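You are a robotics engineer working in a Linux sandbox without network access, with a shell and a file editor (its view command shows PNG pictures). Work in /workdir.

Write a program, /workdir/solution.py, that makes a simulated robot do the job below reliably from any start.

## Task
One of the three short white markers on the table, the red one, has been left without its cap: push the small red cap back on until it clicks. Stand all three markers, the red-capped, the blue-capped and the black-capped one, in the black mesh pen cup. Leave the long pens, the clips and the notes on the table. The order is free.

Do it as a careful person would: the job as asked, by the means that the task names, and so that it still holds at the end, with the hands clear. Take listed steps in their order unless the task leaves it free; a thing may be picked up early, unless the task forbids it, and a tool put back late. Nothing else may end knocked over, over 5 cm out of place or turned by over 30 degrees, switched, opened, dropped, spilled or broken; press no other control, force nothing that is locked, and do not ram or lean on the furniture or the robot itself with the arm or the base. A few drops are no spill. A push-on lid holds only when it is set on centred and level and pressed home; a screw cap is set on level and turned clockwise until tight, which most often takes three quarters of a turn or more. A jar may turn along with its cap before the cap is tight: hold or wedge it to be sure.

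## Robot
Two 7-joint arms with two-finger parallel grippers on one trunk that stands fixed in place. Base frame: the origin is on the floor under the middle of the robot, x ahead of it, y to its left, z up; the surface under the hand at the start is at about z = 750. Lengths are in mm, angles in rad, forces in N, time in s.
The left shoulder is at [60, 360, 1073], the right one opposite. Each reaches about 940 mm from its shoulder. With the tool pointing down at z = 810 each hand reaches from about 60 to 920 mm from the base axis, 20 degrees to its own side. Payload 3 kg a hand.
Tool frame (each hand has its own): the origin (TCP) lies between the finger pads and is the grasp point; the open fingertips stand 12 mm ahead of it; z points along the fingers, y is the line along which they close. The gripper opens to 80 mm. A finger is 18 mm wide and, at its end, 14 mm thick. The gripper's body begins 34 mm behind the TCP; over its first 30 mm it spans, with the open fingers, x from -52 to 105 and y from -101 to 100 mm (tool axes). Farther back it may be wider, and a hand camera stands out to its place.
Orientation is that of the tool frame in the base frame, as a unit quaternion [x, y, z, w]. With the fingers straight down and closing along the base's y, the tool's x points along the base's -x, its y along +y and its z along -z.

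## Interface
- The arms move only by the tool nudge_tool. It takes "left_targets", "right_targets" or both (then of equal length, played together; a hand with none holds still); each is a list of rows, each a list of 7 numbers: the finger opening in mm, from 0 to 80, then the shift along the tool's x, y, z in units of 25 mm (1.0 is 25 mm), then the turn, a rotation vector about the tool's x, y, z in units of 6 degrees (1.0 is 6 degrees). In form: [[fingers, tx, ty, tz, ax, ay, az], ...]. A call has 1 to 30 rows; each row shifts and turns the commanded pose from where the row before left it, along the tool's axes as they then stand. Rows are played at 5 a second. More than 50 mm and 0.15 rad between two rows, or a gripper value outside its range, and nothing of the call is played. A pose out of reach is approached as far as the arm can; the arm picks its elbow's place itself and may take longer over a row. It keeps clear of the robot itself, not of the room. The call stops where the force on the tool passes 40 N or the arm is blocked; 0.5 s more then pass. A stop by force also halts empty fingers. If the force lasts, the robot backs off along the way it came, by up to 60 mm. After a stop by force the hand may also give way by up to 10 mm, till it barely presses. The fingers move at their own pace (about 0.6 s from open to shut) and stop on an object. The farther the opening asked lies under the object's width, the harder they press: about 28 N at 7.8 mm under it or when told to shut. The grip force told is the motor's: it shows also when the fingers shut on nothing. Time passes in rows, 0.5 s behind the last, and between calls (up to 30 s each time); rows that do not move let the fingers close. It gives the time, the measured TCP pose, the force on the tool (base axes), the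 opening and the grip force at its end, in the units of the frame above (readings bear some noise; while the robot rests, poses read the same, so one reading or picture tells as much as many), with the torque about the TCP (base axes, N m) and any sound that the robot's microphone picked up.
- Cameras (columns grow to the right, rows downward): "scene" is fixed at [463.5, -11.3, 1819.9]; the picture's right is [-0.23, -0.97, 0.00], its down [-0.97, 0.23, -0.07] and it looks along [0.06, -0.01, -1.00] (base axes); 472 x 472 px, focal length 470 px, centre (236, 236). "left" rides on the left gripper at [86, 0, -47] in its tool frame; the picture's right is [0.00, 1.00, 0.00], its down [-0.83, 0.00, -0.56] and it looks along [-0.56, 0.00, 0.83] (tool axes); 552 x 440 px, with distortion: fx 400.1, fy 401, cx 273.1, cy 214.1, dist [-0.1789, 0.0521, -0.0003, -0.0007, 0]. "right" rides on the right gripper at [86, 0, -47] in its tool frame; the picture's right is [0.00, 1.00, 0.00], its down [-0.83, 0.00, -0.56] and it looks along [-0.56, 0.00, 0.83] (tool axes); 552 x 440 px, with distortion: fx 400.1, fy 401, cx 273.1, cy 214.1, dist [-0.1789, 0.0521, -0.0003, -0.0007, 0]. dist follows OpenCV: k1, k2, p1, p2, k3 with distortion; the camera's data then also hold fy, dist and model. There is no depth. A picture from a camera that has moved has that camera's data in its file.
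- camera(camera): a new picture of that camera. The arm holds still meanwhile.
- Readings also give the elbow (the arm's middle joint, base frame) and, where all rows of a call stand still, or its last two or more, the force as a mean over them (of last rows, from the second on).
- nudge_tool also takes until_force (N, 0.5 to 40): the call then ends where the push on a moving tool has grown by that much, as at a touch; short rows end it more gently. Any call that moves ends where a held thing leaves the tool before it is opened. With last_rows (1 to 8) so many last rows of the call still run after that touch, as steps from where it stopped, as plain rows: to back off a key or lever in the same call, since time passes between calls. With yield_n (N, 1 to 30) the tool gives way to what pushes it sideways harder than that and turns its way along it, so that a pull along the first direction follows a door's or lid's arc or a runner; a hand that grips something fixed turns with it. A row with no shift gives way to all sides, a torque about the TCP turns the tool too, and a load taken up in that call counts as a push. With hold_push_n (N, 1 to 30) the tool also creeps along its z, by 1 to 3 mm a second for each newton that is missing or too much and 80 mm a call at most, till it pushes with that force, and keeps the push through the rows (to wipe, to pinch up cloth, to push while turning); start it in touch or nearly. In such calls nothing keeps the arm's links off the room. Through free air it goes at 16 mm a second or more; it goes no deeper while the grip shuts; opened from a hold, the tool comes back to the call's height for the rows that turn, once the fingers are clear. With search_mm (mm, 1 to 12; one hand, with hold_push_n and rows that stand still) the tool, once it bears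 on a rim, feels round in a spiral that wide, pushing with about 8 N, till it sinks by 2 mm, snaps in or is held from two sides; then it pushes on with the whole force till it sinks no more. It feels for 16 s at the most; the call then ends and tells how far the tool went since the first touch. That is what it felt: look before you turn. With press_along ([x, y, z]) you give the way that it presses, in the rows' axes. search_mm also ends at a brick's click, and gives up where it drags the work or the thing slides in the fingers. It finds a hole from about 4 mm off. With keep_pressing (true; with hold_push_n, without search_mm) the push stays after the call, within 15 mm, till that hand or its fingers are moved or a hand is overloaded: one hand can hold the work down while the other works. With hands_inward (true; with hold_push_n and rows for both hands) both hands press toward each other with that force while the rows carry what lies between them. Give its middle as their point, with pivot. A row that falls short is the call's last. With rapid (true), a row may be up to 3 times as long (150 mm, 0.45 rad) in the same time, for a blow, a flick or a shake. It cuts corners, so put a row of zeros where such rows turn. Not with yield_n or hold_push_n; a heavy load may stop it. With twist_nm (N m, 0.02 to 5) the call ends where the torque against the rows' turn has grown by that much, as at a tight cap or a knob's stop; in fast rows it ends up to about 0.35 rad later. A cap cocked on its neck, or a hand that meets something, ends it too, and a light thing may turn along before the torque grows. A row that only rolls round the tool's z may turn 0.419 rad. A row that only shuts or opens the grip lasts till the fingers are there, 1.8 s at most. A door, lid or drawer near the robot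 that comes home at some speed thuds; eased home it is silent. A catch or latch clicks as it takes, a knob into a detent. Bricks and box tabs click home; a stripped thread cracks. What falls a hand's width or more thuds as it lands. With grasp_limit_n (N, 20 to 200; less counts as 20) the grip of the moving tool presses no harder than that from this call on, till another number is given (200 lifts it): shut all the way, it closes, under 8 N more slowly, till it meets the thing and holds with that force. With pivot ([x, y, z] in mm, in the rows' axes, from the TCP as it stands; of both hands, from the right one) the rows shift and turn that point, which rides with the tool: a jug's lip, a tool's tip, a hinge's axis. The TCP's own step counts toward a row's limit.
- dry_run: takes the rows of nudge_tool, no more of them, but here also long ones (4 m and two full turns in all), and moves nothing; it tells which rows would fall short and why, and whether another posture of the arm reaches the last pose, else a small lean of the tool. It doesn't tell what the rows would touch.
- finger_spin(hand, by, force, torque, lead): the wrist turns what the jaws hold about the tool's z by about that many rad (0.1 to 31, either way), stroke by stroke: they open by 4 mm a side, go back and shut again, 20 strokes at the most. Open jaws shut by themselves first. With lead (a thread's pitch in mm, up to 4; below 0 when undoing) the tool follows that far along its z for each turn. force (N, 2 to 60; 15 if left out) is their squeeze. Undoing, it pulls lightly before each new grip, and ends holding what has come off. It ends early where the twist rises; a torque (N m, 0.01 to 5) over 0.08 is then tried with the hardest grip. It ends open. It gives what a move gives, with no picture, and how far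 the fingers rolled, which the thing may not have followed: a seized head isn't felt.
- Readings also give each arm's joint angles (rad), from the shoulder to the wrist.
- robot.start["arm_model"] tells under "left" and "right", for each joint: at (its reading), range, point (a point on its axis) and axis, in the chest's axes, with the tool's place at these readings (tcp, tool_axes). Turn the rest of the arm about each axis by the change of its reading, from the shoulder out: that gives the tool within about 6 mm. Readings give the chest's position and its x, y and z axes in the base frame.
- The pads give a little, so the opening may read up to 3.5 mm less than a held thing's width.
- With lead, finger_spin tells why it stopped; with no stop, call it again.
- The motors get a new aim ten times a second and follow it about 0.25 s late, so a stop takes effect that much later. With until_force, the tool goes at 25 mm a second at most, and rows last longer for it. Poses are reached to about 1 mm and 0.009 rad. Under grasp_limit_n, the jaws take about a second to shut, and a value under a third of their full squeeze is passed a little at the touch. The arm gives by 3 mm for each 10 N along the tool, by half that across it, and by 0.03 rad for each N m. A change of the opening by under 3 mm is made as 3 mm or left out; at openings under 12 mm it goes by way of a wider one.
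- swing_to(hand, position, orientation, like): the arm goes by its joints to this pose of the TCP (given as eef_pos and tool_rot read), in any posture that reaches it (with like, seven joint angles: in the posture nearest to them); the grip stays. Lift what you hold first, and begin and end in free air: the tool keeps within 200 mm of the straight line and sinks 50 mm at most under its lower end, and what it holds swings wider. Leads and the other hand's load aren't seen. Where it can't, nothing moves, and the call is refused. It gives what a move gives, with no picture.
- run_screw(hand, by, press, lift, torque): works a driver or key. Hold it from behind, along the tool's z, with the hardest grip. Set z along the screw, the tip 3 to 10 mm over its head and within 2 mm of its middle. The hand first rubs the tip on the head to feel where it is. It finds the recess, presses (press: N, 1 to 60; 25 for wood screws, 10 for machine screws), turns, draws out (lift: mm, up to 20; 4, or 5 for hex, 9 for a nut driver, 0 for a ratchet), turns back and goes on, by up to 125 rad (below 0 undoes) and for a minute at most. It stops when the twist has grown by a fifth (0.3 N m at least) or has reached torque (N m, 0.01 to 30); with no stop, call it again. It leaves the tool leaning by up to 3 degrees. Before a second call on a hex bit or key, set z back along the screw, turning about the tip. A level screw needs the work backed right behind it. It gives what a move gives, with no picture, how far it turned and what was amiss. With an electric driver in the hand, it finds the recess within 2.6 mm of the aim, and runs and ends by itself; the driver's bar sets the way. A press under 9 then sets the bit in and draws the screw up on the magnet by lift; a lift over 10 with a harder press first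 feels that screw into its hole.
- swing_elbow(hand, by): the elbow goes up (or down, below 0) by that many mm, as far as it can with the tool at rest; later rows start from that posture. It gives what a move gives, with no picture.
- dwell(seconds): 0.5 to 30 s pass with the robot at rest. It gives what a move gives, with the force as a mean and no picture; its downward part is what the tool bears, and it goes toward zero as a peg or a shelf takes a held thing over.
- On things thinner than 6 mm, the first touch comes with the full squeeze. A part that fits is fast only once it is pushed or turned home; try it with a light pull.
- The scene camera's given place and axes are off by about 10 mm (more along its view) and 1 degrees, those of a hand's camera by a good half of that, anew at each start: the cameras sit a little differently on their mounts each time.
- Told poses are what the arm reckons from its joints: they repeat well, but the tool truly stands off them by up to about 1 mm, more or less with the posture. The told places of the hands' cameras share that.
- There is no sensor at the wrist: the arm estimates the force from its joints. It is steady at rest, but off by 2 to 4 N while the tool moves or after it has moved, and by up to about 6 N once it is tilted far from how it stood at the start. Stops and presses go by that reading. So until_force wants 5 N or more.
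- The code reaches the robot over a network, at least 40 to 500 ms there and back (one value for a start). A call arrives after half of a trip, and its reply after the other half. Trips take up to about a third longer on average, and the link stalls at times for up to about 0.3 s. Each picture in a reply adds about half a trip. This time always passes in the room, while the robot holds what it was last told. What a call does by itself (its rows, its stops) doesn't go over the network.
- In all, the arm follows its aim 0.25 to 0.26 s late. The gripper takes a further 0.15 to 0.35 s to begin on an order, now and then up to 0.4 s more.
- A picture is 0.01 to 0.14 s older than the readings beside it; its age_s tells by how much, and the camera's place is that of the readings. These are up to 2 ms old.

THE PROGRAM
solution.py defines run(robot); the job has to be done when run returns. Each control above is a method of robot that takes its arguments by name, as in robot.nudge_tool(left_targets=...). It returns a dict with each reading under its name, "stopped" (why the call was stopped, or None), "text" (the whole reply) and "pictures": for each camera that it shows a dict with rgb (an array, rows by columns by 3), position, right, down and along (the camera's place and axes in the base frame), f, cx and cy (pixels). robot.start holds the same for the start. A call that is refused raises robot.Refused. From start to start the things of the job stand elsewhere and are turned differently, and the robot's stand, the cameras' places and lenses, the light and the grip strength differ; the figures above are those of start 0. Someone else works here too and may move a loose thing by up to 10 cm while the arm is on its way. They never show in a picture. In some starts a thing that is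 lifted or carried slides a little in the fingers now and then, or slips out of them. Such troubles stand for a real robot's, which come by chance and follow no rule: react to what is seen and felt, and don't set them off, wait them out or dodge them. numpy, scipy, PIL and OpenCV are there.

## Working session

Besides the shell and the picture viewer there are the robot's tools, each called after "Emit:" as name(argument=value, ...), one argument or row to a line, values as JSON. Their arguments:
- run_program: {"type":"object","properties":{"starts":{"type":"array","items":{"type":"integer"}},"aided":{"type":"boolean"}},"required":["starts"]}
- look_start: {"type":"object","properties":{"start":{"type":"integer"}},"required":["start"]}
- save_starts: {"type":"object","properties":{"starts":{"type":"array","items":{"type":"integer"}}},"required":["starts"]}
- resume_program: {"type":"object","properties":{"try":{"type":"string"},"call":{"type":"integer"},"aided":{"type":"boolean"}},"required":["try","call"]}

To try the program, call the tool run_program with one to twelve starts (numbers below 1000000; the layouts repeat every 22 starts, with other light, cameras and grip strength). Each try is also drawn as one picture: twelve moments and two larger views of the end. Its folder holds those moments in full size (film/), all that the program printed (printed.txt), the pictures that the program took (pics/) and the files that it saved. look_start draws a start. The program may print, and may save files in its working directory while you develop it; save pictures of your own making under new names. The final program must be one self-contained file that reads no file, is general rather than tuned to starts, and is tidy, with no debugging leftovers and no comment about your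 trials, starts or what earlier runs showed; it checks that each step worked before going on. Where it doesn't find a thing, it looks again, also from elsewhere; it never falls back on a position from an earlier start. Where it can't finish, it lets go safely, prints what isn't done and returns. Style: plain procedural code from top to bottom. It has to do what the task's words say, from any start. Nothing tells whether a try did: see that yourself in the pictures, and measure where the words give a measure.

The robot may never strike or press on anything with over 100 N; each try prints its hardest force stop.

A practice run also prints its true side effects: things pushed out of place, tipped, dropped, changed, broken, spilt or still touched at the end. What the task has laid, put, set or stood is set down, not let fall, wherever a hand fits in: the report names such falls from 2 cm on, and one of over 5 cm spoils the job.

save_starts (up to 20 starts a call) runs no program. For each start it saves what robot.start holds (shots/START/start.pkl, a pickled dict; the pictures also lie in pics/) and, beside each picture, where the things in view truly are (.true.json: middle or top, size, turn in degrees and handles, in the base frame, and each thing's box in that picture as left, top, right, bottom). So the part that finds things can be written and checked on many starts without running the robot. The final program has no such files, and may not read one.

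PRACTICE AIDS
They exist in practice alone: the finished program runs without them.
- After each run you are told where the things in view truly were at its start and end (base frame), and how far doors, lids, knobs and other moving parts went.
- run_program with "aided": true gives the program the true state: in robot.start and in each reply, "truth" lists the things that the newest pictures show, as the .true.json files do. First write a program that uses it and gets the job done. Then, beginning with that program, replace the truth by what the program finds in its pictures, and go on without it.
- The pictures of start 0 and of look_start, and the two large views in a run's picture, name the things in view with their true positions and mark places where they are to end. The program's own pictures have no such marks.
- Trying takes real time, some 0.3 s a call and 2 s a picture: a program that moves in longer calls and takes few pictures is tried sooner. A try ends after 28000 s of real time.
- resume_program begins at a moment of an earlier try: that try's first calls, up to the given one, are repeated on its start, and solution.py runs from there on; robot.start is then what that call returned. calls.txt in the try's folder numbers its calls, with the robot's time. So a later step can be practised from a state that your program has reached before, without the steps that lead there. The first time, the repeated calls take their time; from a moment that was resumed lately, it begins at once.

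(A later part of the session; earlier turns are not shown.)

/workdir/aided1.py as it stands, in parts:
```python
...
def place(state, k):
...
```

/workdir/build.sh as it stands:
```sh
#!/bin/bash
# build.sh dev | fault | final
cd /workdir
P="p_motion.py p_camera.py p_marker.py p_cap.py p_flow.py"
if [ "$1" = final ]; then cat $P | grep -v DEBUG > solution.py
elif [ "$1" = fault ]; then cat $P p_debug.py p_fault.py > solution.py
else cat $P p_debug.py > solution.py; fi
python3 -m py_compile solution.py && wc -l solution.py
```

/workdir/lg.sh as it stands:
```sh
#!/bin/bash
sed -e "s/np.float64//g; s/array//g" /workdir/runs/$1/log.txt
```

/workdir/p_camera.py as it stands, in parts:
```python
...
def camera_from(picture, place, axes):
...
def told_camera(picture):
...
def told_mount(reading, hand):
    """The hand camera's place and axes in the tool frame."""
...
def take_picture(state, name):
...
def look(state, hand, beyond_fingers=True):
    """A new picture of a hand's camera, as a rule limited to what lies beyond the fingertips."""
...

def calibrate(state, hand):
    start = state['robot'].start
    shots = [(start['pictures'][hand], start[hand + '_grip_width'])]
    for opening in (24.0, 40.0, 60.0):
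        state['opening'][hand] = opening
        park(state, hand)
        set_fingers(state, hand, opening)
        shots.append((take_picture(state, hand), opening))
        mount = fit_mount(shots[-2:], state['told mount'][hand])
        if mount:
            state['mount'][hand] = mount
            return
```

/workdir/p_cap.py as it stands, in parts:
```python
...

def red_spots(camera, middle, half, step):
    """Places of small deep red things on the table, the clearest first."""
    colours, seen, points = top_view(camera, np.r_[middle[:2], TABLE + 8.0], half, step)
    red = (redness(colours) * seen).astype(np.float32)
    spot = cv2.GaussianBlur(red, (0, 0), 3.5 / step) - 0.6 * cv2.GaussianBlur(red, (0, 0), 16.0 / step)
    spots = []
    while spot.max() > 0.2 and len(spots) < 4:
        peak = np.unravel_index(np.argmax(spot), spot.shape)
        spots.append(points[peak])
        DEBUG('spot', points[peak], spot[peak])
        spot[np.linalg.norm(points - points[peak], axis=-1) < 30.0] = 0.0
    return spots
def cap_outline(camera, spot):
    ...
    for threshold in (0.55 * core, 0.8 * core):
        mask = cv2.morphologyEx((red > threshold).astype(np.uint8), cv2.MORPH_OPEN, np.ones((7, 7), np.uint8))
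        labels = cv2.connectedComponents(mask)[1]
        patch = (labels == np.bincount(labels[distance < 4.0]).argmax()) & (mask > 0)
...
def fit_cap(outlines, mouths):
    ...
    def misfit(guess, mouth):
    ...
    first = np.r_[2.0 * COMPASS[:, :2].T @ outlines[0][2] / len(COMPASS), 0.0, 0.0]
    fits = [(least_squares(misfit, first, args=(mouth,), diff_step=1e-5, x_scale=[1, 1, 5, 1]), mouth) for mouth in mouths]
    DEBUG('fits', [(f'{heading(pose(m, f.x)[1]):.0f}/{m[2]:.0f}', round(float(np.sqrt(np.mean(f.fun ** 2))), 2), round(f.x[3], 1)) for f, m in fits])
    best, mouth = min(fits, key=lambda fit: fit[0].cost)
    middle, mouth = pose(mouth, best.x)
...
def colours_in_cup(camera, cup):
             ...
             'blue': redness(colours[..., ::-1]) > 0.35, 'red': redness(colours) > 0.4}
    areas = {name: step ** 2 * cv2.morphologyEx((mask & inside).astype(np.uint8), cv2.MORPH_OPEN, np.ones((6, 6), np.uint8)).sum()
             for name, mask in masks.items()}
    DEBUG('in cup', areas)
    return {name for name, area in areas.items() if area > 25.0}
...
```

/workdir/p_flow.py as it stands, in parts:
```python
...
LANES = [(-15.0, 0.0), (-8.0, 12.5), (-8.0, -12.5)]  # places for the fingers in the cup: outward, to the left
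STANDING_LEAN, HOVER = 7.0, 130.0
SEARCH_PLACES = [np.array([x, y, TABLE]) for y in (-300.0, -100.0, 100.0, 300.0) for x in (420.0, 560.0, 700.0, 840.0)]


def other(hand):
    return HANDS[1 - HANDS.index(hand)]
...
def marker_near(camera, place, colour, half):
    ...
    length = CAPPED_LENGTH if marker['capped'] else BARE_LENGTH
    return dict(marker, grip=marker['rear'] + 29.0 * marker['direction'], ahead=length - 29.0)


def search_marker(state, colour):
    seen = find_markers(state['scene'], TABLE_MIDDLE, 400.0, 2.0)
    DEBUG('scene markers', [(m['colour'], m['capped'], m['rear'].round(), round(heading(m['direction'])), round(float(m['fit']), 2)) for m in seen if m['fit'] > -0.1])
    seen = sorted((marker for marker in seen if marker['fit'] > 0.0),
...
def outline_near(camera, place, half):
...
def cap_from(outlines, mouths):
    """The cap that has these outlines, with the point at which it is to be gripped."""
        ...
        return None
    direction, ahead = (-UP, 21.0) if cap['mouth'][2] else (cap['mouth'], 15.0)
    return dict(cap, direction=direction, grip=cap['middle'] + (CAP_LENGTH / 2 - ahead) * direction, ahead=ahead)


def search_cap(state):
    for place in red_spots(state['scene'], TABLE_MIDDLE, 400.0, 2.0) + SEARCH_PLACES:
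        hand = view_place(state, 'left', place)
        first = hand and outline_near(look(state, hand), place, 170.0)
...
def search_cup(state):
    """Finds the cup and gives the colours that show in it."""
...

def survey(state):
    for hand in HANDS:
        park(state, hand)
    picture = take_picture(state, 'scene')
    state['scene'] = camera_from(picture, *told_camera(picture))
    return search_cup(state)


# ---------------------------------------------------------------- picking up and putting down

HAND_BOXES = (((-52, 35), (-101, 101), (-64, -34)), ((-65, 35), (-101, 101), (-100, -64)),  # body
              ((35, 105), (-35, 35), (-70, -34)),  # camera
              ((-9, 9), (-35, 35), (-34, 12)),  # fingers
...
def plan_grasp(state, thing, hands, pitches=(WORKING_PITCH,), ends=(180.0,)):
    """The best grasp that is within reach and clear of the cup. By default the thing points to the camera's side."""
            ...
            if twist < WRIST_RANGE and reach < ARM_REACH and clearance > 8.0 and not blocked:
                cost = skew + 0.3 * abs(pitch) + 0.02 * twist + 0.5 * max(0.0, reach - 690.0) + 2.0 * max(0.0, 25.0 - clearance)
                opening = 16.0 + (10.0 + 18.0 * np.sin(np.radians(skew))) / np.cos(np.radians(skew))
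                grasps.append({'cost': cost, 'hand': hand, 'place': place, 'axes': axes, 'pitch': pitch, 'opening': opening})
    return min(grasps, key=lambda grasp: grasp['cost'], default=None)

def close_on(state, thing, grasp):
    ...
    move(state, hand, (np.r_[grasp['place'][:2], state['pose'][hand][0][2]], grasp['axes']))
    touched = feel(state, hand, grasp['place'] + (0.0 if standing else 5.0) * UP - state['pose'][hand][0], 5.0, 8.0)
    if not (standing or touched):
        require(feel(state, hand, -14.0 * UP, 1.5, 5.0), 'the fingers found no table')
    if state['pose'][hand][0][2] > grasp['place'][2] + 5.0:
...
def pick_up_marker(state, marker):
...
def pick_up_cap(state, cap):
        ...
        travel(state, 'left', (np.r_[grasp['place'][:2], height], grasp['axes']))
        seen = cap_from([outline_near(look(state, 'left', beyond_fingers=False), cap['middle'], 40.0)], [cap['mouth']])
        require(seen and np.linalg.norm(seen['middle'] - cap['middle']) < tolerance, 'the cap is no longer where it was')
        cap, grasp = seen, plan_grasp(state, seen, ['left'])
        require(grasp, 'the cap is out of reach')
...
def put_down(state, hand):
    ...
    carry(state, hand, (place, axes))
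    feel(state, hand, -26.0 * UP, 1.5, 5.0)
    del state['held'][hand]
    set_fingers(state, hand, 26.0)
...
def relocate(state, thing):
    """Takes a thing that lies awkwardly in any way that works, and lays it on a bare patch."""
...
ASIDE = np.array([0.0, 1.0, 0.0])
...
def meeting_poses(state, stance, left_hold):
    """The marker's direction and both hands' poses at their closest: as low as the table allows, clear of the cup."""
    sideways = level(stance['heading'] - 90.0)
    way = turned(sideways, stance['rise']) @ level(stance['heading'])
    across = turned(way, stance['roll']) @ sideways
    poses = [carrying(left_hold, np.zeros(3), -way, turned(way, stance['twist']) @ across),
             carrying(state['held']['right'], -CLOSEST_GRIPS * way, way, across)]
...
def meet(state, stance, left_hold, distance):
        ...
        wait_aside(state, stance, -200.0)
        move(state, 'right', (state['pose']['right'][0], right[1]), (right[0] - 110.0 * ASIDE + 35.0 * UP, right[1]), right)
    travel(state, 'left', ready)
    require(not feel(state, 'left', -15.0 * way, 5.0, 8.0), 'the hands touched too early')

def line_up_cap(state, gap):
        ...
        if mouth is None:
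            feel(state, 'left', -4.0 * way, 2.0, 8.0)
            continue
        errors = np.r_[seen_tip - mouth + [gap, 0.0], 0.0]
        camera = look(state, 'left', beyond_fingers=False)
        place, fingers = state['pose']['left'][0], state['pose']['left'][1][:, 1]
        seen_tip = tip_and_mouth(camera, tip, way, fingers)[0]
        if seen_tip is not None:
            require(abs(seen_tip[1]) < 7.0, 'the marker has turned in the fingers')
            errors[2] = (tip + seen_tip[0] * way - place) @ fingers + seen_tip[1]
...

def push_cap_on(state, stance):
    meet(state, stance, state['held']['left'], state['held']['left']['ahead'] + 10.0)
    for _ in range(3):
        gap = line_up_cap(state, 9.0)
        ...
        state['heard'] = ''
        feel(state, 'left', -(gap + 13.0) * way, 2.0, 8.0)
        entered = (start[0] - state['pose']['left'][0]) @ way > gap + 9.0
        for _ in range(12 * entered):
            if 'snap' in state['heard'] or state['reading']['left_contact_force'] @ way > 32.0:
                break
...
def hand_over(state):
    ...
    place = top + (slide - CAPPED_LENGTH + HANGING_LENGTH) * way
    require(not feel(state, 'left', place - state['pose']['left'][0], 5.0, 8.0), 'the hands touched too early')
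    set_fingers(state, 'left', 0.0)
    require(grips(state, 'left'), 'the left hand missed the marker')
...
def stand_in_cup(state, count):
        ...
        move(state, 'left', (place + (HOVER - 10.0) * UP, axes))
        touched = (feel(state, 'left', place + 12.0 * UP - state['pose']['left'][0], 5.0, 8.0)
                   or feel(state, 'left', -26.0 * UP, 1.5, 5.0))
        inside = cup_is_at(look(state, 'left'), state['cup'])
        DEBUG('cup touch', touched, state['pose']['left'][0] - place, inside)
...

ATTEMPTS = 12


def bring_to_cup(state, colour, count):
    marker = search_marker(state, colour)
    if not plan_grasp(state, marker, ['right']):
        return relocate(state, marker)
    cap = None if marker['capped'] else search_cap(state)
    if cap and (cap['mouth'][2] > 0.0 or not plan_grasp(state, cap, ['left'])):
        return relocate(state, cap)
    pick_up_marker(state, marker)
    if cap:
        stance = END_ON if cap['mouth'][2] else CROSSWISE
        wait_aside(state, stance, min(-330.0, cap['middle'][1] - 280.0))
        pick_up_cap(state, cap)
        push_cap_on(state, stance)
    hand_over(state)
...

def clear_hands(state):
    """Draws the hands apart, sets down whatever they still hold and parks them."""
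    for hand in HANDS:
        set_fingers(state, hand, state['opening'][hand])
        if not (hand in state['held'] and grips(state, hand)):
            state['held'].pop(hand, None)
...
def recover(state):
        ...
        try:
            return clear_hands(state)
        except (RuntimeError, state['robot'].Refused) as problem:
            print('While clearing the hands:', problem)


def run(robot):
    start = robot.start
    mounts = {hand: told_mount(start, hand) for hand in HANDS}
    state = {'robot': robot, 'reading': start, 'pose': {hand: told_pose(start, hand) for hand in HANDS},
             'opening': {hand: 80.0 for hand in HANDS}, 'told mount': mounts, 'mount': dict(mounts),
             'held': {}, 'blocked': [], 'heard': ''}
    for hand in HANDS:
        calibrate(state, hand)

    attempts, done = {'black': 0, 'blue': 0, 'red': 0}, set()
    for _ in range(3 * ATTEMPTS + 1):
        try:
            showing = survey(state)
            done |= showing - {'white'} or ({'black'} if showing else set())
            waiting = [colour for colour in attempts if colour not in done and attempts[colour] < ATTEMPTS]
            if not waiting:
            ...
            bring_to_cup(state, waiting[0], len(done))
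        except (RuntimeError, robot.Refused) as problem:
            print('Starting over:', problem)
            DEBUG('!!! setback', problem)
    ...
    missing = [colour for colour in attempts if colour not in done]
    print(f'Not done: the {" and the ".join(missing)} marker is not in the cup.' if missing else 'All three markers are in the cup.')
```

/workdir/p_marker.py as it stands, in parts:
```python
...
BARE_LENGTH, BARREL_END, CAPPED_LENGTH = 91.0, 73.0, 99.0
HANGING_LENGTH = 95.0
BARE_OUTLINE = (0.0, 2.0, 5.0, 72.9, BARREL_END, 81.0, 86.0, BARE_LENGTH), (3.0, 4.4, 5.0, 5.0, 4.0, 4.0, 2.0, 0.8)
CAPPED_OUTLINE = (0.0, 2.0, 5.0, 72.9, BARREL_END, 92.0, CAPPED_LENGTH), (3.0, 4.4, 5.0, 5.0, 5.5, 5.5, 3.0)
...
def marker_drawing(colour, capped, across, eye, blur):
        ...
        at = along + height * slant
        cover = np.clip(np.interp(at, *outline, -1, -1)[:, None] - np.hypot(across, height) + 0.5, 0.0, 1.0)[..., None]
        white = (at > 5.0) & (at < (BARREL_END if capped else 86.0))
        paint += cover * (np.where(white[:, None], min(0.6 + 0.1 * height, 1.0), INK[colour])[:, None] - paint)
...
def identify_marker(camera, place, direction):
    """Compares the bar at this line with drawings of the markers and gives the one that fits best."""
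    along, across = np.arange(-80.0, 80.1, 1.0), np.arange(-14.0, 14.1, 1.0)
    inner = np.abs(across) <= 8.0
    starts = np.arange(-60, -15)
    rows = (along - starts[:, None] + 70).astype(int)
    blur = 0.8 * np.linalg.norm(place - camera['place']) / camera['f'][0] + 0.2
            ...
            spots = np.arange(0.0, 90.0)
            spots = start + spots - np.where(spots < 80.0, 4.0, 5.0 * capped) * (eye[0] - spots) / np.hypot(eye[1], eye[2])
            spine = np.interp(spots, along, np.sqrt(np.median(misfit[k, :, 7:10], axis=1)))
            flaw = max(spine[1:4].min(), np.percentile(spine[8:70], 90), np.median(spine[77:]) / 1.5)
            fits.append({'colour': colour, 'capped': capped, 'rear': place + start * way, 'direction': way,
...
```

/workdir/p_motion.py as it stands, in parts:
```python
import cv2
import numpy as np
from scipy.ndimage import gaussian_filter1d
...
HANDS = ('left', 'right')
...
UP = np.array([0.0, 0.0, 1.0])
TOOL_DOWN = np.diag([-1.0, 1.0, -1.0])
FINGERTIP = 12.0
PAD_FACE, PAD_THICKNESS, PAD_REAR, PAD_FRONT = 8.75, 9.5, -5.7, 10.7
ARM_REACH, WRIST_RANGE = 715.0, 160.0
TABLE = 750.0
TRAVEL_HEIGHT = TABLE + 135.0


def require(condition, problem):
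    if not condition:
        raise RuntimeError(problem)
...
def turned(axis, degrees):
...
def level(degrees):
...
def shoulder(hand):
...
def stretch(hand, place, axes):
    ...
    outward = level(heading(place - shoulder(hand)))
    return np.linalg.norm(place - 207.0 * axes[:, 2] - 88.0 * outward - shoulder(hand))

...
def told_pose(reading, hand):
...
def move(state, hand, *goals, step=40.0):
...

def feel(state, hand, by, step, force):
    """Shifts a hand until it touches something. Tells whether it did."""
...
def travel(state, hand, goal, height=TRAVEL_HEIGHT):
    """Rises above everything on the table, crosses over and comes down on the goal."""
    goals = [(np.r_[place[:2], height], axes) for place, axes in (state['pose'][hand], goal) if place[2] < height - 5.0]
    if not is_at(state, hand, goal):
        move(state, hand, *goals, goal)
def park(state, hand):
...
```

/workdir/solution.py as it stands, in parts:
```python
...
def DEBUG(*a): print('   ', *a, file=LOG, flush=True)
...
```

```bash
cd /workdir && mkdir -p tmp/v2 && cp p_*.py tmp/v2/ && python3 - <<'EOF'
import re
def sub(path, pairs):
    s = open(path).read()
    for a, b in pairs:
        assert s.count(a) == 1, (path, s.count(a), a)
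        s = s.replace(a, b)
    open(path, 'w').write(s)

sub('p_motion.py', [
("import cv2\n", '''"""Caps the red marker and stands the three markers in the pen cup.

The right hand picks a marker up. The left hand pushes the cap onto it where one is missing, takes the marker
over by its cap and lowers it into the cup. Lengths are in mm, forces in N and angles in degrees.
"""
import cv2
'''),
("""FINGERTIP = 12.0
PAD_FACE, PAD_THICKNESS, PAD_REAR, PAD_FRONT = 8.75, 9.5, -5.7, 10.7
ARM_REACH, WRIST_RANGE = 715.0, 160.0
TABLE = 750.0
TRAVEL_HEIGHT = TABLE + 135.0
""", """FINGERTIP = 12.0
PAD_FACE, PAD_THICKNESS, PAD_REAR, PAD_FRONT = 8.75, 9.5, -5.7, 10.7
ARM_REACH, WRIST_RANGE = 715.0, 160.0
WRIST_BEHIND_TCP, WRIST_OFFSET = 207.0, 88.0
TABLE = 750.0
TRAVEL_HEIGHT = TABLE + 135.0
LIGHT_TOUCH, TOUCH, HARDEST_PUSH = 5.0, 8.0, 32.0
ATTEMPTS = 12
"""),
("place - 207.0 * axes[:, 2] - 88.0 * outward - shoulder(hand)", "place - WRIST_BEHIND_TCP * axes[:, 2] - WRIST_OFFSET * outward - shoulder(hand)"),
("def feel(state, hand, by, step, force):", "def feel(state, hand, by, step=5.0, force=TOUCH):"),
("""    goals = [(np.r_[place[:2], height], axes) for place, axes in (state['pose'][hand], goal) if place[2] < height - 5.0]
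""", """    ends = state['pose'][hand], goal
    goals = [(np.r_[place[:2], height], axes) for place, axes in ends if place[2] < height - 5.0]
"""),
])

sub('p_camera.py', [
("""def calibrate(state, hand):
    start = state['robot'].start
""", """def calibrate(state, hand):
    \"\"\"Finds how a hand's camera sits. If the pads don't show it at any opening, the told mount is used.\"\"\"
    start = state['robot'].start
"""),
("""        if mount:
            state['mount'][hand] = mount
            return
""", """        if mount:
            break
    state['mount'][hand] = mount or state['told mount'][hand]
"""),
])

sub('p_marker.py', [
("HANGING_LENGTH = 95.0\n", ""),
("""        cover = np.clip(np.interp(at, *outline, -1, -1)[:, None] - np.hypot(across, height) + 0.5, 0.0, 1.0)[..., None]
""", """        radius = np.interp(at, *outline, -1, -1)[:, None]
        cover = np.clip(radius - np.hypot(across, height) + 0.5, 0.0, 1.0)[..., None]
"""),
("""            spots = start + spots - np.where(spots < 80.0, 4.0, 5.0 * capped) * (eye[0] - spots) / np.hypot(eye[1], eye[2])
            spine = np.interp(spots, along, np.sqrt(np.median(misfit[k, :, 7:10], axis=1)))
""", """            parallax = np.where(spots < 80.0, 4.0, 5.0 * capped) * (eye[0] - spots) / np.hypot(eye[1], eye[2])
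            spine = np.interp(start + spots - parallax, along, np.sqrt(np.median(misfit[k, :, 7:10], axis=1)))
"""),
("""    \"\"\"Compares the bar at this line with drawings of the markers and gives the one that fits best.\"\"\"
""", """    \"\"\"Compares the bar at this line with drawings of the markers and gives the one that fits best.

    The fit is the share of the bar's contrast that the drawing explains, less its worst flaw in plug, barrel or head.
    \"\"\"
"""),
])

sub('p_cap.py', [
("""    fits = [(least_squares(misfit, first, args=(mouth,), diff_step=1e-5, x_scale=[1, 1, 5, 1]), mouth) for mouth in mouths]
""", """    fits = [(least_squares(misfit, first, args=(mouth,), diff_step=1e-5, x_scale=[1, 1, 5, 1]), mouth)
            for mouth in mouths]
"""),
("""    areas = {name: step ** 2 * cv2.morphologyEx((mask & inside).astype(np.uint8), cv2.MORPH_OPEN, np.ones((6, 6), np.uint8)).sum()
             for name, mask in masks.items()}
""", """    areas = {name: step ** 2 * without_specks(mask & inside, 6).sum() for name, mask in masks.items()}
"""),
("""        mask = cv2.morphologyEx((red > threshold).astype(np.uint8), cv2.MORPH_OPEN, np.ones((7, 7), np.uint8))
""", """        mask = without_specks(red > threshold, 7)
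"""),
("""def red_spots(camera, middle, half, step):
""", """def without_specks(mask, size):
    return cv2.morphologyEx(mask.astype(np.uint8), cv2.MORPH_OPEN, np.ones((size, size), np.uint8))


def red_spots(camera, middle, half, step):
"""),
])

sub('p_flow.py', [
("""STANDING_LEAN, HOVER = 7.0, 130.0
SEARCH_PLACES = [np.array([x, y, TABLE]) for y in (-300.0, -100.0, 100.0, 300.0) for x in (420.0, 560.0, 700.0, 840.0)]
""", """STANDING_LEAN, HOVER = 7.0, 130.0
SEARCH_PLACES = [np.array([x, y, TABLE]) for y in (-300.0, -100.0, 100.0, 300.0) for x in (420.0, 560.0, 700.0, 840.0)]
# Where things are gripped: a marker's distances count from its rear end, the cap's from its mouth.
BARREL_GRIP, HANGING_LENGTH, STANDING_CAP_GRIP, LYING_CAP_GRIP = 29.0, 95.0, 21.0, 15.0
"""),
("grip=marker['rear'] + 29.0 * marker['direction'], ahead=length - 29.0)", "grip=marker['rear'] + BARREL_GRIP * marker['direction'], ahead=length - BARREL_GRIP)"),
("""    direction, ahead = (-UP, 21.0) if cap['mouth'][2] else (cap['mouth'], 15.0)
""", """    direction, ahead = (-UP, STANDING_CAP_GRIP) if cap['mouth'][2] else (cap['mouth'], LYING_CAP_GRIP)
"""),
("""def search_marker(state, colour):
""", """def search_marker(state, colour):
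    \"\"\"Looks closely at the likely places in the scene picture, then all over the table, until the marker is found.\"\"\"
"""),
("""def search_cap(state):
""", """def search_cap(state):
    \"\"\"Finds the cap and, from two sides, whether it stands or lies and which way its mouth opens.\"\"\"
"""),
("""def survey(state):
    for hand in HANDS:
        park(state, hand)
    picture = take_picture(state, 'scene')
    state['scene'] = camera_from(picture, *told_camera(picture))
    return search_cup(state)
""", """def survey(state):
    \"\"\"Takes a new look at the table and into the cup. Gives the markers that show in the cup.\"\"\"
    for hand in HANDS:
        if hand not in state['mount']:
            calibrate(state, hand)
        park(state, hand)
    picture = take_picture(state, 'scene')
    state['scene'] = camera_from(picture, *told_camera(picture))
    colours = search_cup(state)
    # A black cap doesn't show against the cup: it is known by a white barrel with no other colour.
    return {'black'} if colours == {'white'} else colours - {'white'}
"""),
("""                cost = skew + 0.3 * abs(pitch) + 0.02 * twist + 0.5 * max(0.0, reach - 690.0) + 2.0 * max(0.0, 25.0 - clearance)
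                opening = 16.0 + (10.0 + 18.0 * np.sin(np.radians(skew))) / np.cos(np.radians(skew))
                grasps.append({'cost': cost, 'hand': hand, 'place': place, 'axes': axes, 'pitch': pitch, 'opening': opening})
""", """                cost = (skew + 0.3 * abs(pitch) + 0.02 * twist
                        + 0.5 * max(0.0, reach - ARM_REACH + 25.0) + 2.0 * max(0.0, 25.0 - clearance))
                opening = 16.0 + (10.0 + 18.0 * np.sin(np.radians(skew))) / np.cos(np.radians(skew))
                grasps.append({'cost': cost, 'hand': hand, 'place': place, 'axes': axes, 'pitch': pitch,
                               'opening': opening})
"""),
("UP - state['pose'][hand][0], 5.0, 8.0)\n    if not (standing", "UP - state['pose'][hand][0])\n    if not (standing"),
("require(feel(state, hand, -14.0 * UP, 1.5, 5.0), 'the fingers", "require(feel(state, hand, -14.0 * UP, 1.5, LIGHT_TOUCH), 'the fingers"),
("""        seen = cap_from([outline_near(look(state, 'left', beyond_fingers=False), cap['middle'], 40.0)], [cap['mouth']])
        require(seen and np.linalg.norm(seen['middle'] - cap['middle']) < tolerance, 'the cap is no longer where it was')
""", """        camera = look(state, 'left', beyond_fingers=False)
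        seen = cap_from([outline_near(camera, cap['middle'], 40.0)], [cap['mouth']])
        require(seen and np.linalg.norm(seen['middle'] - cap['middle']) < tolerance,
                'the cap is no longer where it was')
"""),
("    feel(state, hand, -26.0 * UP, 1.5, 5.0)\n    del", "    feel(state, hand, -26.0 * UP, 1.5, LIGHT_TOUCH)\n    del"),
("""    sideways = level(stance['heading'] - 90.0)
    way = turned(sideways, stance['rise']) @ level(stance['heading'])
    across = turned(way, stance['roll']) @ sideways
""", """    side = level(stance['heading'] - 90.0)
    way = turned(side, stance['rise']) @ level(stance['heading'])
    across = turned(way, stance['roll']) @ side
"""),
("""        move(state, 'right', (state['pose']['right'][0], right[1]), (right[0] - 110.0 * ASIDE + 35.0 * UP, right[1]), right)
""", """        place, axes = right
        move(state, 'right', (state['pose']['right'][0], axes), (place - 110.0 * ASIDE + 35.0 * UP, axes), right)
"""),
("require(not feel(state, 'left', -15.0 * way, 5.0, 8.0), 'the hands", "require(not feel(state, 'left', -15.0 * way), 'the hands"),
("feel(state, 'left', -4.0 * way, 2.0, 8.0)", "feel(state, 'left', -4.0 * way, 2.0)"),
("feel(state, 'left', -(gap + 13.0) * way, 2.0, 8.0)", "feel(state, 'left', -(gap + 13.0) * way, 2.0)"),
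("""def push_cap_on(state, stance):
""", """def push_cap_on(state, stance):
    \"\"\"Slips the cap over the tip and, if it went on freely, presses it home until the click is heard.\"\"\"
"""),
("@ way > 32.0:", "@ way > HARDEST_PUSH:"),
("state['pose']['left'][0], 5.0, 8.0), 'the hands touched too early')\n    set_fingers", "state['pose']['left'][0]), 'the hands touched too early')\n    set_fingers"),
("""        touched = (feel(state, 'left', place + 12.0 * UP - state['pose']['left'][0], 5.0, 8.0)
                   or feel(state, 'left', -26.0 * UP, 1.5, 5.0))
""", """        touched = (feel(state, 'left', place + 12.0 * UP - state['pose']['left'][0])
                   or feel(state, 'left', -26.0 * UP, 1.5, LIGHT_TOUCH))
"""),
("""
ATTEMPTS = 12


def bring_to_cup(state, colour, count):
    marker = search_marker(state, colour)
    if not plan_grasp(state, marker, ['right']):
        return relocate(state, marker)
    cap = None if marker['capped'] else search_cap(state)
    if cap and (cap['mouth'][2] > 0.0 or not plan_grasp(state, cap, ['left'])):
        return relocate(state, cap)
    pick_up_marker(state, marker)
""", """
def bring_to_cup(state, colour, count):
    \"\"\"One attempt at a marker. If it or its cap can't be taken as it lies, the attempt only lays that aside.\"\"\"
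    marker = search_marker(state, colour)
    if not plan_grasp(state, marker, ['right']):
        relocate(state, marker)
        return
    cap = None if marker['capped'] else search_cap(state)
    if cap and (cap['mouth'][2] > 0.0 or not plan_grasp(state, cap, ['left'])):
        relocate(state, cap)
        return
    pick_up_marker(state, marker)
"""),
("""        try:
            return clear_hands(state)
        except (RuntimeError, state['robot'].Refused) as problem:
""", """        try:
            clear_hands(state)
            return
        except Exception as problem:
"""),
("""    mounts = {hand: told_mount(start, hand) for hand in HANDS}
    state = {'robot': robot, 'reading': start, 'pose': {hand: told_pose(start, hand) for hand in HANDS},
             'opening': {hand: 80.0 for hand in HANDS}, 'told mount': mounts, 'mount': dict(mounts),
             'held': {}, 'blocked': [], 'heard': ''}
    for hand in HANDS:
        calibrate(state, hand)

""", """    state = {'robot': robot, 'reading': start, 'mount': {}, 'held': {}, 'blocked': [], 'heard': '',
             'pose': {hand: told_pose(start, hand) for hand in HANDS},
             'opening': {hand: 80.0 for hand in HANDS},
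             'told mount': {hand: told_mount(start, hand) for hand in HANDS}}
"""),
("""            showing = survey(state)
            done |= showing - {'white'} or ({'black'} if showing else set())
""", """            done |= survey(state)
"""),
("except (RuntimeError, robot.Refused) as problem:\n            print('Starting over:'", "except Exception as problem:\n            print('Starting over:'"),
("""    print(f'Not done: the {" and the ".join(missing)} marker is not in the cup.' if missing else 'All three markers are in the cup.')
""", """    if missing:
        print('Not done: these markers are not capped and in the cup:', ', '.join(missing))
    else:
        print('The red marker is capped, and all three markers stand in the cup.')
"""),
])
EOF
./build.sh final && awk 'length > 120 {print FILENAME": "FNR": "length}' solution.py; python3 -m pyflakes solution.py 2>&1 | head; grep -n "HANGING_LENGTH" solution.py | head -3
```

```text
1104 solution.py
python3.13: No module named pyflakes
613:BARREL_GRIP, HANGING_LENGTH, STANDING_CAP_GRIP, LYING_CAP_GRIP = 29.0, 95.0, 21.0, 15.0
690:        height = CUP_FLOOR + HANGING_LENGTH * np.cos(np.radians(lean - slant))
992:    hold = {'grip': np.zeros(3), 'direction': turned([0, 1, 0], -slant)[:, 2], 'ahead': HANGING_LENGTH,
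```

```bash
cd /workdir && python3 - <<'EOF'
import ast,re,collections
src=open('solution.py').read(); t=ast.parse(src)
names=collections.Counter(n.id for n in ast.walk(t) if isinstance(n,ast.Name) and isinstance(n.ctx,ast.Load))
for n in t.body:
    if isinstance(n,ast.FunctionDef):
        if not names[n.name]: print('unused fn',n.name)
        loads={x.id for x in ast.walk(n) if isinstance(x,ast.Name) and isinstance(x.ctx,ast.Load)}
        st={x.id for x in ast.walk(n) if isinstance(x,ast.Name) and isinstance(x.ctx,ast.Store)}|{a.arg for a in n.args.args}
        if st-loads-{'_'}: print(n.name,'unused',st-loads-{'_'})
        top={f.name for f in t.body if isinstance(f,ast.FunctionDef)}
        if st&top: print(n.name,'shadows',st&top)
    if isinstance(n,ast.Assign):
        for x in ast.walk(n):
            if isinstance(x,ast.Name) and isinstance(x.ctx,ast.Store) and not names[x.id]: print('unused const',x.id)
EOF
cp p_fault.py tmp/p_fault_drop.py
cat > p_fault.py <<'EOF'

# ---- practice only: feed the program stale positions, as if a thing had been moved after it was seen
_sm, _sc, _sic = search_marker, search_cap, stand_in_cup
_n = {'m': 0, 'c': 0, 'k': 0}
_rng = np.random.default_rng()
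def _off(): 
    d = level(_rng.uniform(0, 360)) * _rng.uniform(50, 100); DEBUG('### stale by', d); return d
def search_marker(state, colour):
    m = _sm(state, colour); _n['m'] += 1
    if _n['m'] in (1, 3):
        d = _off(); stale = dict(m, rear=m['rear'] + d, grip=m['grip'] + d)
        if plan_grasp(state, stale, ['right']): return stale
    return m
def search_cap(state):
    c = _sc(state); _n['c'] += 1
    if _n['c'] == 1:
        d = _off(); stale = dict(c, middle=c['middle'] + d, grip=c['grip'] + d)
        if plan_grasp(state, stale, ['left']): return stale
    return c
def stand_in_cup(state, count):
    _n['k'] += 1
    if _n['k'] in (1, 2): state['cup'] = state['cup'] + _off()
    _sic(state, count)
EOF
./build.sh fault
```

```text
unused fn run
1176 solution.py
```

Emit:
run_program(
  starts=[110,121],
  aided=true,
)

```text
start 110: the program ran to its end; ended at 1816 s after 678 calls; force stops 0; side effects: none; picture: runs/018_start110/film.png
truly, at the start (base frame, mm): red marker middle [809.0, -156.0, 755.0], turned 15.0 degrees; pen cup middle [752.0, 140.0, 799.0], turned -77.0 degrees; blue marker middle [469.0, -135.0, 755.0], turned 0.0 degrees; black marker middle [543.0, 129.0, 755.0], turned -30.0 degrees; marker cap middle [563.0, 163.0, 755.0], turned -30.0 degrees; gel pen middle [638.0, -242.0, 755.0], turned 113.0 degrees; black pen button middle [688.0, -184.0, 767.0], slid to -0.0 (shut 0.0, open 7.0); medium pink clip jaw middle [654.0, -215.0, 756.0], turned to -0.0 degrees (shut 0.0, open 36.0); medium binder clip middle [653.0, -215.0, 753.0], turned 58.0 degrees; black pen button middle [571.0, -272.0, 756.0], slid to -0.0 (shut 0.0, open 7.0); memo note middle [607.0, -257.0, 750.0], its own corners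 [[588.0, -307.0, 750.0], [657.0, -276.0, 750.0], [627.0, -207.0, 750.0], [557.0, -237.0, 750.0]], 100% lying open; upper medium pink clip handle middle [666.0, -196.0, 754.0], turned to -0.0 degrees (shut 0.0, open 163.0); black pen refill middle [700.0, -218.0, 756.0], slid to -0.0 (shut 0.0, open 7.0); large green clip jaw middle [722.0, -260.0, 758.0], turned to -0.0 degrees (shut 0.0, open 36.0); lower medium pink clip handle middle [666.0, -196.0, 752.0], turned to -0.0 degrees (shut 0.0, open 163.0); upper large green clip handle middle [712.0, -233.0, 754.0], turned to -0.0 degrees (shut 0.0, open 162.0)
truly, at the end (base frame, mm): red marker middle [505.0, 264.0, 755.0], turned 6.0 degrees; pen cup middle [752.0, 140.0, 799.0], turned -77.0 degrees; blue marker middle [404.0, 145.0, 755.0], turned 176.0 degrees; black marker middle [543.0, 129.0, 755.0], turned -30.0 degrees; marker cap middle [501.0, 303.0, 755.0], turned 6.0 degrees; black pen button middle [571.0, -272.0, 756.0], slid to -0.0 (shut 0.0, open 7.0); marker cap middle [406.0, 184.0, 755.0], turned 176.0 degrees; memo note middle [607.0, -257.0, 750.0], its own corners [[588.0, -307.0, 750.0], [657.0, -276.0, 750.0], [627.0, -207.0, 750.0], [557.0, -237.0, 750.0]], 100% lying open; gel pen middle [638.0, -242.0, 755.0], turned 113.0 degrees; storage box middle [728.0, -439.0, 798.0], turned -87.0 degrees; marker cap middle [563.0, 163.0, 755.0], turned -30.0 degrees; storage box lid middle [737.0, -584.0, 827.0], turned to 182.3 degrees (shut 0.0, open 182.0); medium pink clip jaw middle [654.0, -215.0, 756.0], turned to -0.0 degrees (shut 0.0, open 36.0); medium binder clip middle [653.0, -215.0, 753.0], turned 58.0 degrees; memo note middle [696.0, -270.0, 750.0], its own corners [[735.0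, -234.0, 750.0], [659.0, -231.0, 750.0], [657.0, -307.0, 750.0], [733.0, -310.0, 750.0]], 100% lying open; memo note middle [596.0, -155.0, 750.0], its own corners [[628.0, -198.0, 750.0], [639.0, -123.0, 750.0], [564.0, -111.0, 750.0], [553.0, -186.0, 750.0]], 100% lying open
truly, parts that move: black pen button slides from 0 (shut) to 7 (open) mm: -0 at the start, -0 to -0 on the way, -0 at the end; medium pink clip jaw turns from 0 (shut) to 36 (open) degrees: -0 at the start, -0 to -0 on the way, -0 at the end; upper medium pink clip handle turns from 0 (shut) to 163 (open) degrees: -0 at the start, -0 to -0 on the way, -0 at the end; black pen refill slides from 0 (shut) to 7 (open) mm: -0 at the start, -0 to -0 on the way, -0 at the end; large green clip jaw turns from 0 (shut) to 36 (open) degrees: -0 at the start, -0 to -0 on the way, -0 at the end; lower medium pink clip handle turns from 0 (shut) to 163 (open) degrees: -0 at the start, -0 to -0 on the way, -0 at the end; upper large green clip handle turns from 0 (shut) to 162 (open) degrees: -0 at the start, -0 to -0 on the way, -0 at the end; storage box lid turns from 0 (shut) to 182 (open) degrees: 182.3 at the start, 182.3 to 182.3 on the way, 182.3 at the end
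Starting over: the marker is no longer where it was
Starting over: the right arm fell short
Starting over: the right arm fell short
Starting over: the right arm fell short
Starting over: the right arm fell short
Starting over: the right arm fell short
Starting over: the right arm fell short
Starting over: the right arm fell short
Starting over: the right arm fell short
Starting over: the right arm fell short
Starting over: the right arm fell short
Starting over: the right arm fell short
Starting over: the cup is no longer where it was
Starting over: the right arm fell short
Starting over: the right arm fell short
Starting over: the right arm fell short
Starting over: the right arm fell short
Starting over: the right arm fell short
Starting over: the right arm fell short
Starting over: the right arm fell short
Starting over: the right arm fell short
Starting over: the right arm fell short
Starting over: the right arm fell short
Starting over: the right arm fell short
Starting over: the cap is no longer where it was
Starting over: the cup is no longer where it was
Starting over: the right arm fell short
While clearing the hands: the right arm fell short
Starting over: the right arm fell short
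While clearing the hands: the right arm fell short
Starting over: the right arm fell short
While clearing the hands: the right arm fell short
Starting over: the right arm fell short
While clearing the hands: the right arm fell short
Starting over: the right arm fell short
While clearing the hands: the right arm fell short
Starting over: the right arm fell short
While clearing the hands: the right arm fell short
Starting over: the right arm fell short
While clearing the hands: the right arm fell short
Starting over: the right arm fell short
While clearing the hands: the right arm fell short
Starting over: the right arm fell short
While clearing the hands: the right arm fell short
Starting over: the right arm fell short
While clearing the hands: the right arm fell short
Not done: these markers are not capped and in the cup: black, blue, red

start 121: the program ran to its end; ended at 376 s after 169 calls; force stops 0; side effects: none; picture: runs/018_start121/film.png
truly, at the start (base frame, mm): red marker middle [809.0, -106.0, 755.0], turned 15.0 degrees; pen cup middle [902.0, 219.0, 799.0], turned -52.0 degrees; blue marker middle [469.0, -85.0, 755.0], turned 0.0 degrees; black marker middle [543.0, 179.0, 755.0], turned -30.0 degrees; black pen button middle [571.0, -222.0, 756.0], slid to -0.0 (shut 0.0, open 7.0); memo note middle [607.0, -207.0, 750.0], its own corners [[588.0, -257.0, 750.0], [657.0, -226.0, 750.0], [627.0, -157.0, 750.0], [557.0, -187.0, 750.0]], 100% lying open; gel pen middle [638.0, -192.0, 755.0], turned 113.0 degrees; memo note middle [596.0, -104.0, 750.0], its own corners [[628.0, -147.0, 750.0], [639.0, -72.0, 750.0], [564.0, -61.0, 750.0], [553.0, -136.0, 750.0]], 100% lying open; pen cap middle [629.0, -120.0, 757.0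], turned 80.0 degrees; medium pink clip jaw middle [654.0, -165.0, 756.0], turned to -0.0 degrees (shut 0.0, open 36.0); marker cap middle [470.0, -45.0, 755.0], turned 0.0 degrees; medium binder clip middle [653.0, -165.0, 753.0], turned 58.0 degrees; memo note middle [643.0, -132.0, 751.0], its own corners [[679.0, -93.0, 751.0], [603.0, -96.0, 751.0], [607.0, -171.0, 756.0], [682.0, -169.0, 750.0]], 100% lying open; upper medium pink clip handle middle [666.0, -145.0, 754.0], turned to -0.0 degrees (shut 0.0, open 163.0); upper small pink clip handle middle [615.0, -67.0, 754.0], turned to -0.0 degrees (shut 0.0, open 165.0); small pink clip jaw middle [604.0, -54.0, 755.0], turned to -0.0 degrees (shut 0.0, open 36.0)
truly, at the end (base frame, mm): red marker middle [886.0, 210.0, 798.0], turned 131.0 degrees; pen cup middle [902.0, 219.0, 799.0], turned -52.0 degrees; blue marker middle [890.0, 233.0, 797.0], turned 140.0 degrees; black marker middle [882.0, 220.0, 799.0], turned -169.0 degrees; black pen button middle [571.0, -222.0, 756.0], slid to -0.0 (shut 0.0, open 7.0); storage box lid middle [737.0, -534.0, 827.0], turned to 182.3 degrees (shut 0.0, open 182.0); memo note middle [607.0, -207.0, 750.0], its own corners [[588.0, -257.0, 750.0], [657.0, -226.0, 750.0], [627.0, -157.0, 750.0], [557.0, -187.0, 750.0]], 100% lying open; storage box middle [728.0, -389.0, 798.0], turned -87.0 degrees; gel pen middle [638.0, -192.0, 755.0], turned 113.0 degrees; phone middle [590.0, -732.0, 754.0], turned 84.0 degrees; memo note middle [696.0, -220.0, 750.0], its own corners [[735.0, -184.0, 750.0], [659.0, -181.0, 750.0], [657.0, -257.0, 750.0], [733.0, -260.0, 750.0]], 100% lying open; medium pink clip jaw middle [654.0, -165.0, 756.0], turned to -0.0 degrees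 (shut 0.0, open 36.0); medium binder clip middle [653.0, -165.0, 753.0], turned 58.0 degrees
truly, parts that move: black pen button slides from 0 (shut) to 7 (open) mm: -0 at the start, -0 to -0 on the way, -0 at the end; medium pink clip jaw turns from 0 (shut) to 36 (open) degrees: -0 at the start, -0 to -0 on the way, -0 at the end; upper medium pink clip handle turns from 0 (shut) to 163 (open) degrees: -0 at the start, -0 to -0 on the way, -0 at the end; upper small pink clip handle turns from 0 (shut) to 165 (open) degrees: -0 at the start, -0 to -0 on the way, -0 at the end; small pink clip jaw turns from 0 (shut) to 36 (open) degrees: -0 at the start, -0 to -0 on the way, -0 at the end; storage box lid turns from 0 (shut) to 182 (open) degrees: 182.3 at the start, 182.3 to 182.3 on the way, 182.3 at the end; clear pen button slides from 0 (shut) to 7 (open) mm: -0 at the start, -0 to -0 on the way, -0 at the end; clear pen refill slides from 0 (shut) to 7 (open) mm: -0 at the start, -0 to -0 on the way, -0 at the end
Starting over: the marker is no longer where it was
The red marker is capped, and all three markers stand in the cup.
```

```bash
cd /workdir && ./lg.sh 018_start110 | cut -c1-230 | sed -n 1,62p
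```

```text
2.2 park<calibrate l [ 400.2  430.  1000.3] e [0.2 0.  0.3] 0.3 F [1.4, 0.6, 0.4] w [(23.8, 0.0), (80.0, 0.0)] q7 -0.122  
3.3 set_fingers<calibrate l [400.3 429.6 999.8] e [ 0.1 -0.4 -0.5] 0.3 F [1.0, 2.1, -0.1] w [(23.8, 0.0), (80.0, 0.0)] q7 -0.119  
  shot 0 left calibrate<survey [('red', [809, -156, 755], 15.0, 90), ('pen cup', [752, 140, 799], -77.0, 0), ('blue', [469, -135, 755], 0.0, 90), ('black', [543, 129, 755], -30.0, 90)]
    mount [-0.3  3.2  0.1  0.1 -0.  -0.6 -0.3] 36 40
7.7 park<calibrate r [ 400.3 -429.8  999.4] e [ 0.3  0.2 -0.6] 0.5 F [0.3, 0.2, 0.5] w [(23.8, 0.0), (23.8, 0.2)] q7 -0.148  
8.8 set_fingers<calibrate r [ 400.3 -429.8  999.6] e [0.  0.  0.2] 0.3 F [0.1, 0.0, 0.9] w [(23.8, 0.0), (23.8, 0.0)] q7 -0.147  
  shot 1 right calibrate<survey [('red', [809, -156, 755], 15.0, 90), ('pen cup', [752, 140, 799], -77.0, 0), ('blue', [469, -135, 755], 0.0, 90), ('black', [543, 129, 755], -30.0, 90), ('cap', [563, 163, 755], -30.0, 90), ('cap',
    mount [ 1.2  0.7 -5.3 -0.1  0.1 -0.1 -0.5] 40 40
  shot 2 scene survey [('red', [809, -156, 755], 15.0, 90), ('pen cup', [752, 140, 799], -77.0, 0), ('blue', [469, -135, 755], 0.0, 90), ('black', [543, 129, 755], -30.0, 90), ('cap', [563, 163, 755], -30.0, 90), ('cap', [470, -95
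    cup [750. 160. 750.] 0.5 0.22
17.8 hover_over_cup<search_cup l [736.  164.3 978.8] e [0.4 0.1 0.5] 0.3 F [1.1, 1.8, 1.7] w [(23.8, 0.1), (23.8, 0.1)] q7 -3.157  
  shot 3 left hover_over_cup<search_cup [('red', [809, -156, 755], 15.0, 90), ('pen cup', [752, 140, 799], -77.0, 0), ('blue', [469, -135, 755], 0.0, 90), ('black', [543, 129, 755], -30.0, 90), ('cap', [563, 163, 755], -30.0, 90)]
    cup [755. 140. 750.] 0.48 0.12
    over cup [750. 160. 750.] [755. 140. 750.] 0.48
    rim [754.5 139.3 750. ]
    in cup {'white': (0.0), 'blue': (0.0), 'red': (0.0)}
    === attempt black {'black': 1, 'blue': 0, 'red': 0} set()
    scene markers [('black', True, ([513., 108., 755.]), 60, 0.78), ('blue', True, ([ 460., -169.,  755.]), 90, 0.75), ('red', False, ([ 819., -191.,  755.]), 104, 0.76)]
25.4 park<view_place l [ 398.2  431.4 1000.4] e [-1.8  1.4  0.4] 0.3 F [1.7, 0.7, 1.5] w [(23.8, 0.1), (23.8, 0.0)] q7 -0.106  
29.3 view_place<search_marker r [513.  120.7 883.8] e [ 0.8  0.2 -1.2] 0.4 F [-0.1, -0.8, -0.3] w [(23.8, 0.0), (23.8, 0.0)] q7 0.143  
  shot 4 right search_marker<search_marker [('red', [809, -156, 755], 15.0, 90), ('pen cup', [752, 140, 799], -77.0, 0), ('blue', [469, -135, 755], 0.0, 90), ('black', [543, 129, 755], -30.0, 90), ('cap', [563, 163, 755], -30.0, 9
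    markers [('black', True, ([518.8,  88.8, 755. ]), (60.0), 0.74, True)]
    ### stale by [  6.7 -66.5   0. ]
36.7 pick_up_marker r [537.7  47.  885.2] e [-0.  -0.6  0.2] 0.3 F [1.3, -0.6, 1.0] w [(23.8, 0.1), (23.8, 0.1)] q7 -2.834  
38.1 pick_up_marker r [538.8  45.3 884.6] e [ 0.1  0.3 -0.4] 0.2 F [1.4, 0.4, -0.4] w [(23.8, 0.1), (23.8, 0.0)] q7 -2.936  
  shot 5 right pick_up_marker [('red', [809, -156, 755], 15.0, 90), ('pen cup', [752, 140, 799], -77.0, 0), ('blue', [469, -135, 755], 0.0, 90), ('black', [543, 129, 755], -30.0, 90), ('cap', [510, -31, 763], -90.0, 0), ('cap', [5
    markers [('black', True, ([519.7,  90.1, 755. ]), (60.0), 0.76, False)]
    !!! setback the marker is no longer where it was
39.8 set_fingers<clear_hands l [ 398.4  431.1 1000.5] e [ 0.  -0.1  0.1] 0.0 F [-0.3, 0.8, 0.1] w [(23.8, 0.2), (23.8, 0.0)] q7 -0.108  
41.5 set_fingers<clear_hands l [ 398.4  431.1 1000.5] e [0. 0. 0.] 0.0 F [-0.2, 0.7, 0.2] w [(26.5, 0.2), (23.8, 0.0)] q7 -0.108  
42.6 set_fingers<clear_hands r [538.4  45.6 885. ] e [0.  0.1 0. ] 0.0 F [1.2, 0.6, 0.1] w [(26.5, 0.1), (23.8, 0.0)] q7 -2.934  
44.3 set_fingers<clear_hands r [538.4  45.5 885. ] e [ 0.  -0.1  0. ] 0.0 F [1.2, 0.5, 0.0] w [(26.5, 0.1), (26.5, 0.1)] q7 -2.934  
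50.7 park<clear_hands r [ 429.9 -332.4  975.9] e [ 1.4 -0.3 -0.4] 0.4 F [0.2, 1.2, -1.1] w [(26.5, 0.1), (26.5, 0.0)] q7 -0.471  
53.2 park<clear_hands r [ 399.8 -429.4 1000.9] e [-0.2  0.6  0.9] 0.3 F [0.9, 0.1, -0.3] w [(26.5, 0.1), (26.5, 0.1)] q7 0.321  
  shot 6 scene survey [('red', [809, -156, 755], 15.0, 90), ('pen cup', [752, 140, 799], -77.0, 0), ('blue', [469, -135, 755], 0.0, 90), ('black', [543, 129, 755], -30.0, 90), ('cap', [563, 163, 755], -30.0, 90), ('cap', [470, -95
    cup [750. 155. 750.] 0.5 0.22
60.4 hover_over_cup<search_cup l [735.2 159.3 976.9] e [-0.4  0.  -1.4] 0.5 F [0.3, 1.4, -0.6] w [(26.5, 0.0), (26.5, 0.0)] q7 -3.163  
  shot 7 left hover_over_cup<search_cup [('red', [809, -156, 755], 15.0, 90), ('pen cup', [752, 140, 799], -77.0, 0), ('blue', [469, -135, 755], 0.0, 90), ('black', [543, 129, 755], -30.0, 90), ('cap', [563, 163, 755], -30.0, 90),
    cup [755. 145. 750.] 0.48 0.14
    over cup [750. 155. 750.] [755. 145. 750.] 0.48
    rim [754.2 139.4 750. ]
    in cup {'white': (0.0), 'blue': (0.0), 'red': (0.0)}
    === attempt black {'black': 2, 'blue': 0, 'red': 0} set()
    scene markers [('black', True, ([513., 107., 755.]), 60, 0.76), ('blue', True, ([ 460., -169.,  755.]), 90, 0.75), ('red', False, ([ 819., -191.,  755.]), 105, 0.76)]
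67.9 park<view_place l [398.6 431.2 999.7] e [-1.4  1.2 -0.3] 0.3 F [1.0, 1.2, -0.6] w [(26.5, 0.0), (26.5, 0.1)] q7 -0.108  
72.5 view_place<search_marker r [512.9 120.  887. ] e [ 0.7 -0.5  2. ] 0.3 F [1.7, 0.0, -0.6] w [(26.5, 0.0), (26.5, 0.1)] q7 -0.3  
  shot 8 right search_marker<search_marker [('red', [809, -156, 755], 15.0, 90), ('pen cup', [752, 140, 799], -77.0, 0), ('blue', [469, -135, 755], 0.0, 90), ('black', [543, 129, 755], -30.0, 90), ('cap', [563, 163, 755], -30.0, 9
    markers [('black', True, ([519. ,  89.1, 755. ]), (60.2), 0.74, True)]
79.9 pick_up_marker r [531.4 112.8 884.8] e [ 0.1  0.6 -0.3] 0.8 F [1.8, -0.6, 1.0] w [(26.5, 0.2), (26.5, 0.0)] q7 -3.636  
81.8 pick_up_marker r [530.9 114.2 884.9] e [-1.1  2.3 -0.1] 7.3 F [1.6, -0.5, 1.0] w [(26.5, 0.1), (26.5, 0.0)] q7 -3.634  
    !!! setback the right arm fell short
82.9 set_fingers<clear_hands l [398.7 431.1 999.7] e [ 0.1 -0.1 -0.1] 0.0 F [0.5, -0.3, 1.1] w [(26.5, 0.1), (26.5, 0.0)] q7 -0.11  
84.0 set_fingers<clear_hands l [398.7 431.1 999.7] e [0. 0. 0.] 0.0 F [0.7, -0.1, 1.1] w [(26.5, 0.0), (26.5, 0.2)] q7 -0.11  
85.1 set_fingers<clear_hands r [530.9 114.  884.8] e [ 0.  -0.1  0. ] 0.0 F [1.7, -0.6, 1.1] w [(26.5, 0.1), (26.5, 0.2)] q7 -3.634  
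86.1 set_fingers<clear_hands r [530.9 114.1 884.8] e [0.  0.1 0. ] 0.0 F [1.7, -0.6, 1.1] w [(26.5, 0.1), (26.5, 0.1)] q7 -3.634  
92.6 park<clear_hands r [ 423.7 -332.   977.5] e [-0.1 -0.9 -1.6] 0.4 F [1.4, 0.9, 0.5] w [(26.5, 0.0), (26.5, 0.0)] q7 -0.318  
94.9 park<clear_hands r [ 400.  -430.9  999.5] e [ 0.  -0.9 -0.5] 0.1 F [1.9, 0.4, 1.0] w [(26.5, 0.1), (26.5, 0.0)] q7 0.305  
  shot 9 scene survey [('red', [809, -156, 755], 15.0, 90), ('pen cup', [752, 140, 799], -77.0, 0), ('blue', [469, -135, 755], 0.0, 90), ('black', [543, 129, 755], -30.0, 90), ('cap', [563, 163, 755], -30.0, 90), ('cap', [470, -95
    cup [750. 160. 750.] 0.5 0.22
102.0 hover_over_cup<search_cup l [735.7 165.3 976. ] e [ 0.1  1.1 -2.3] 0.3 F [-0.5, 3.4, 0.7] w [(26.5, 0.0), (26.5, 0.1)] q7 -3.164  
  shot 10 left hover_over_cup<search_cup [('red', [809, -156, 755], 15.0, 90), ('pen cup', [752, 140, 799], -77.0, 0), ('blue', [469, -135, 755], 0.0, 90), ('black', [543, 129, 755], -30.0, 90), ('cap', [563, 163, 755], -30.0, 90)
    cup [760. 140. 750.] 0.48 0.13
```

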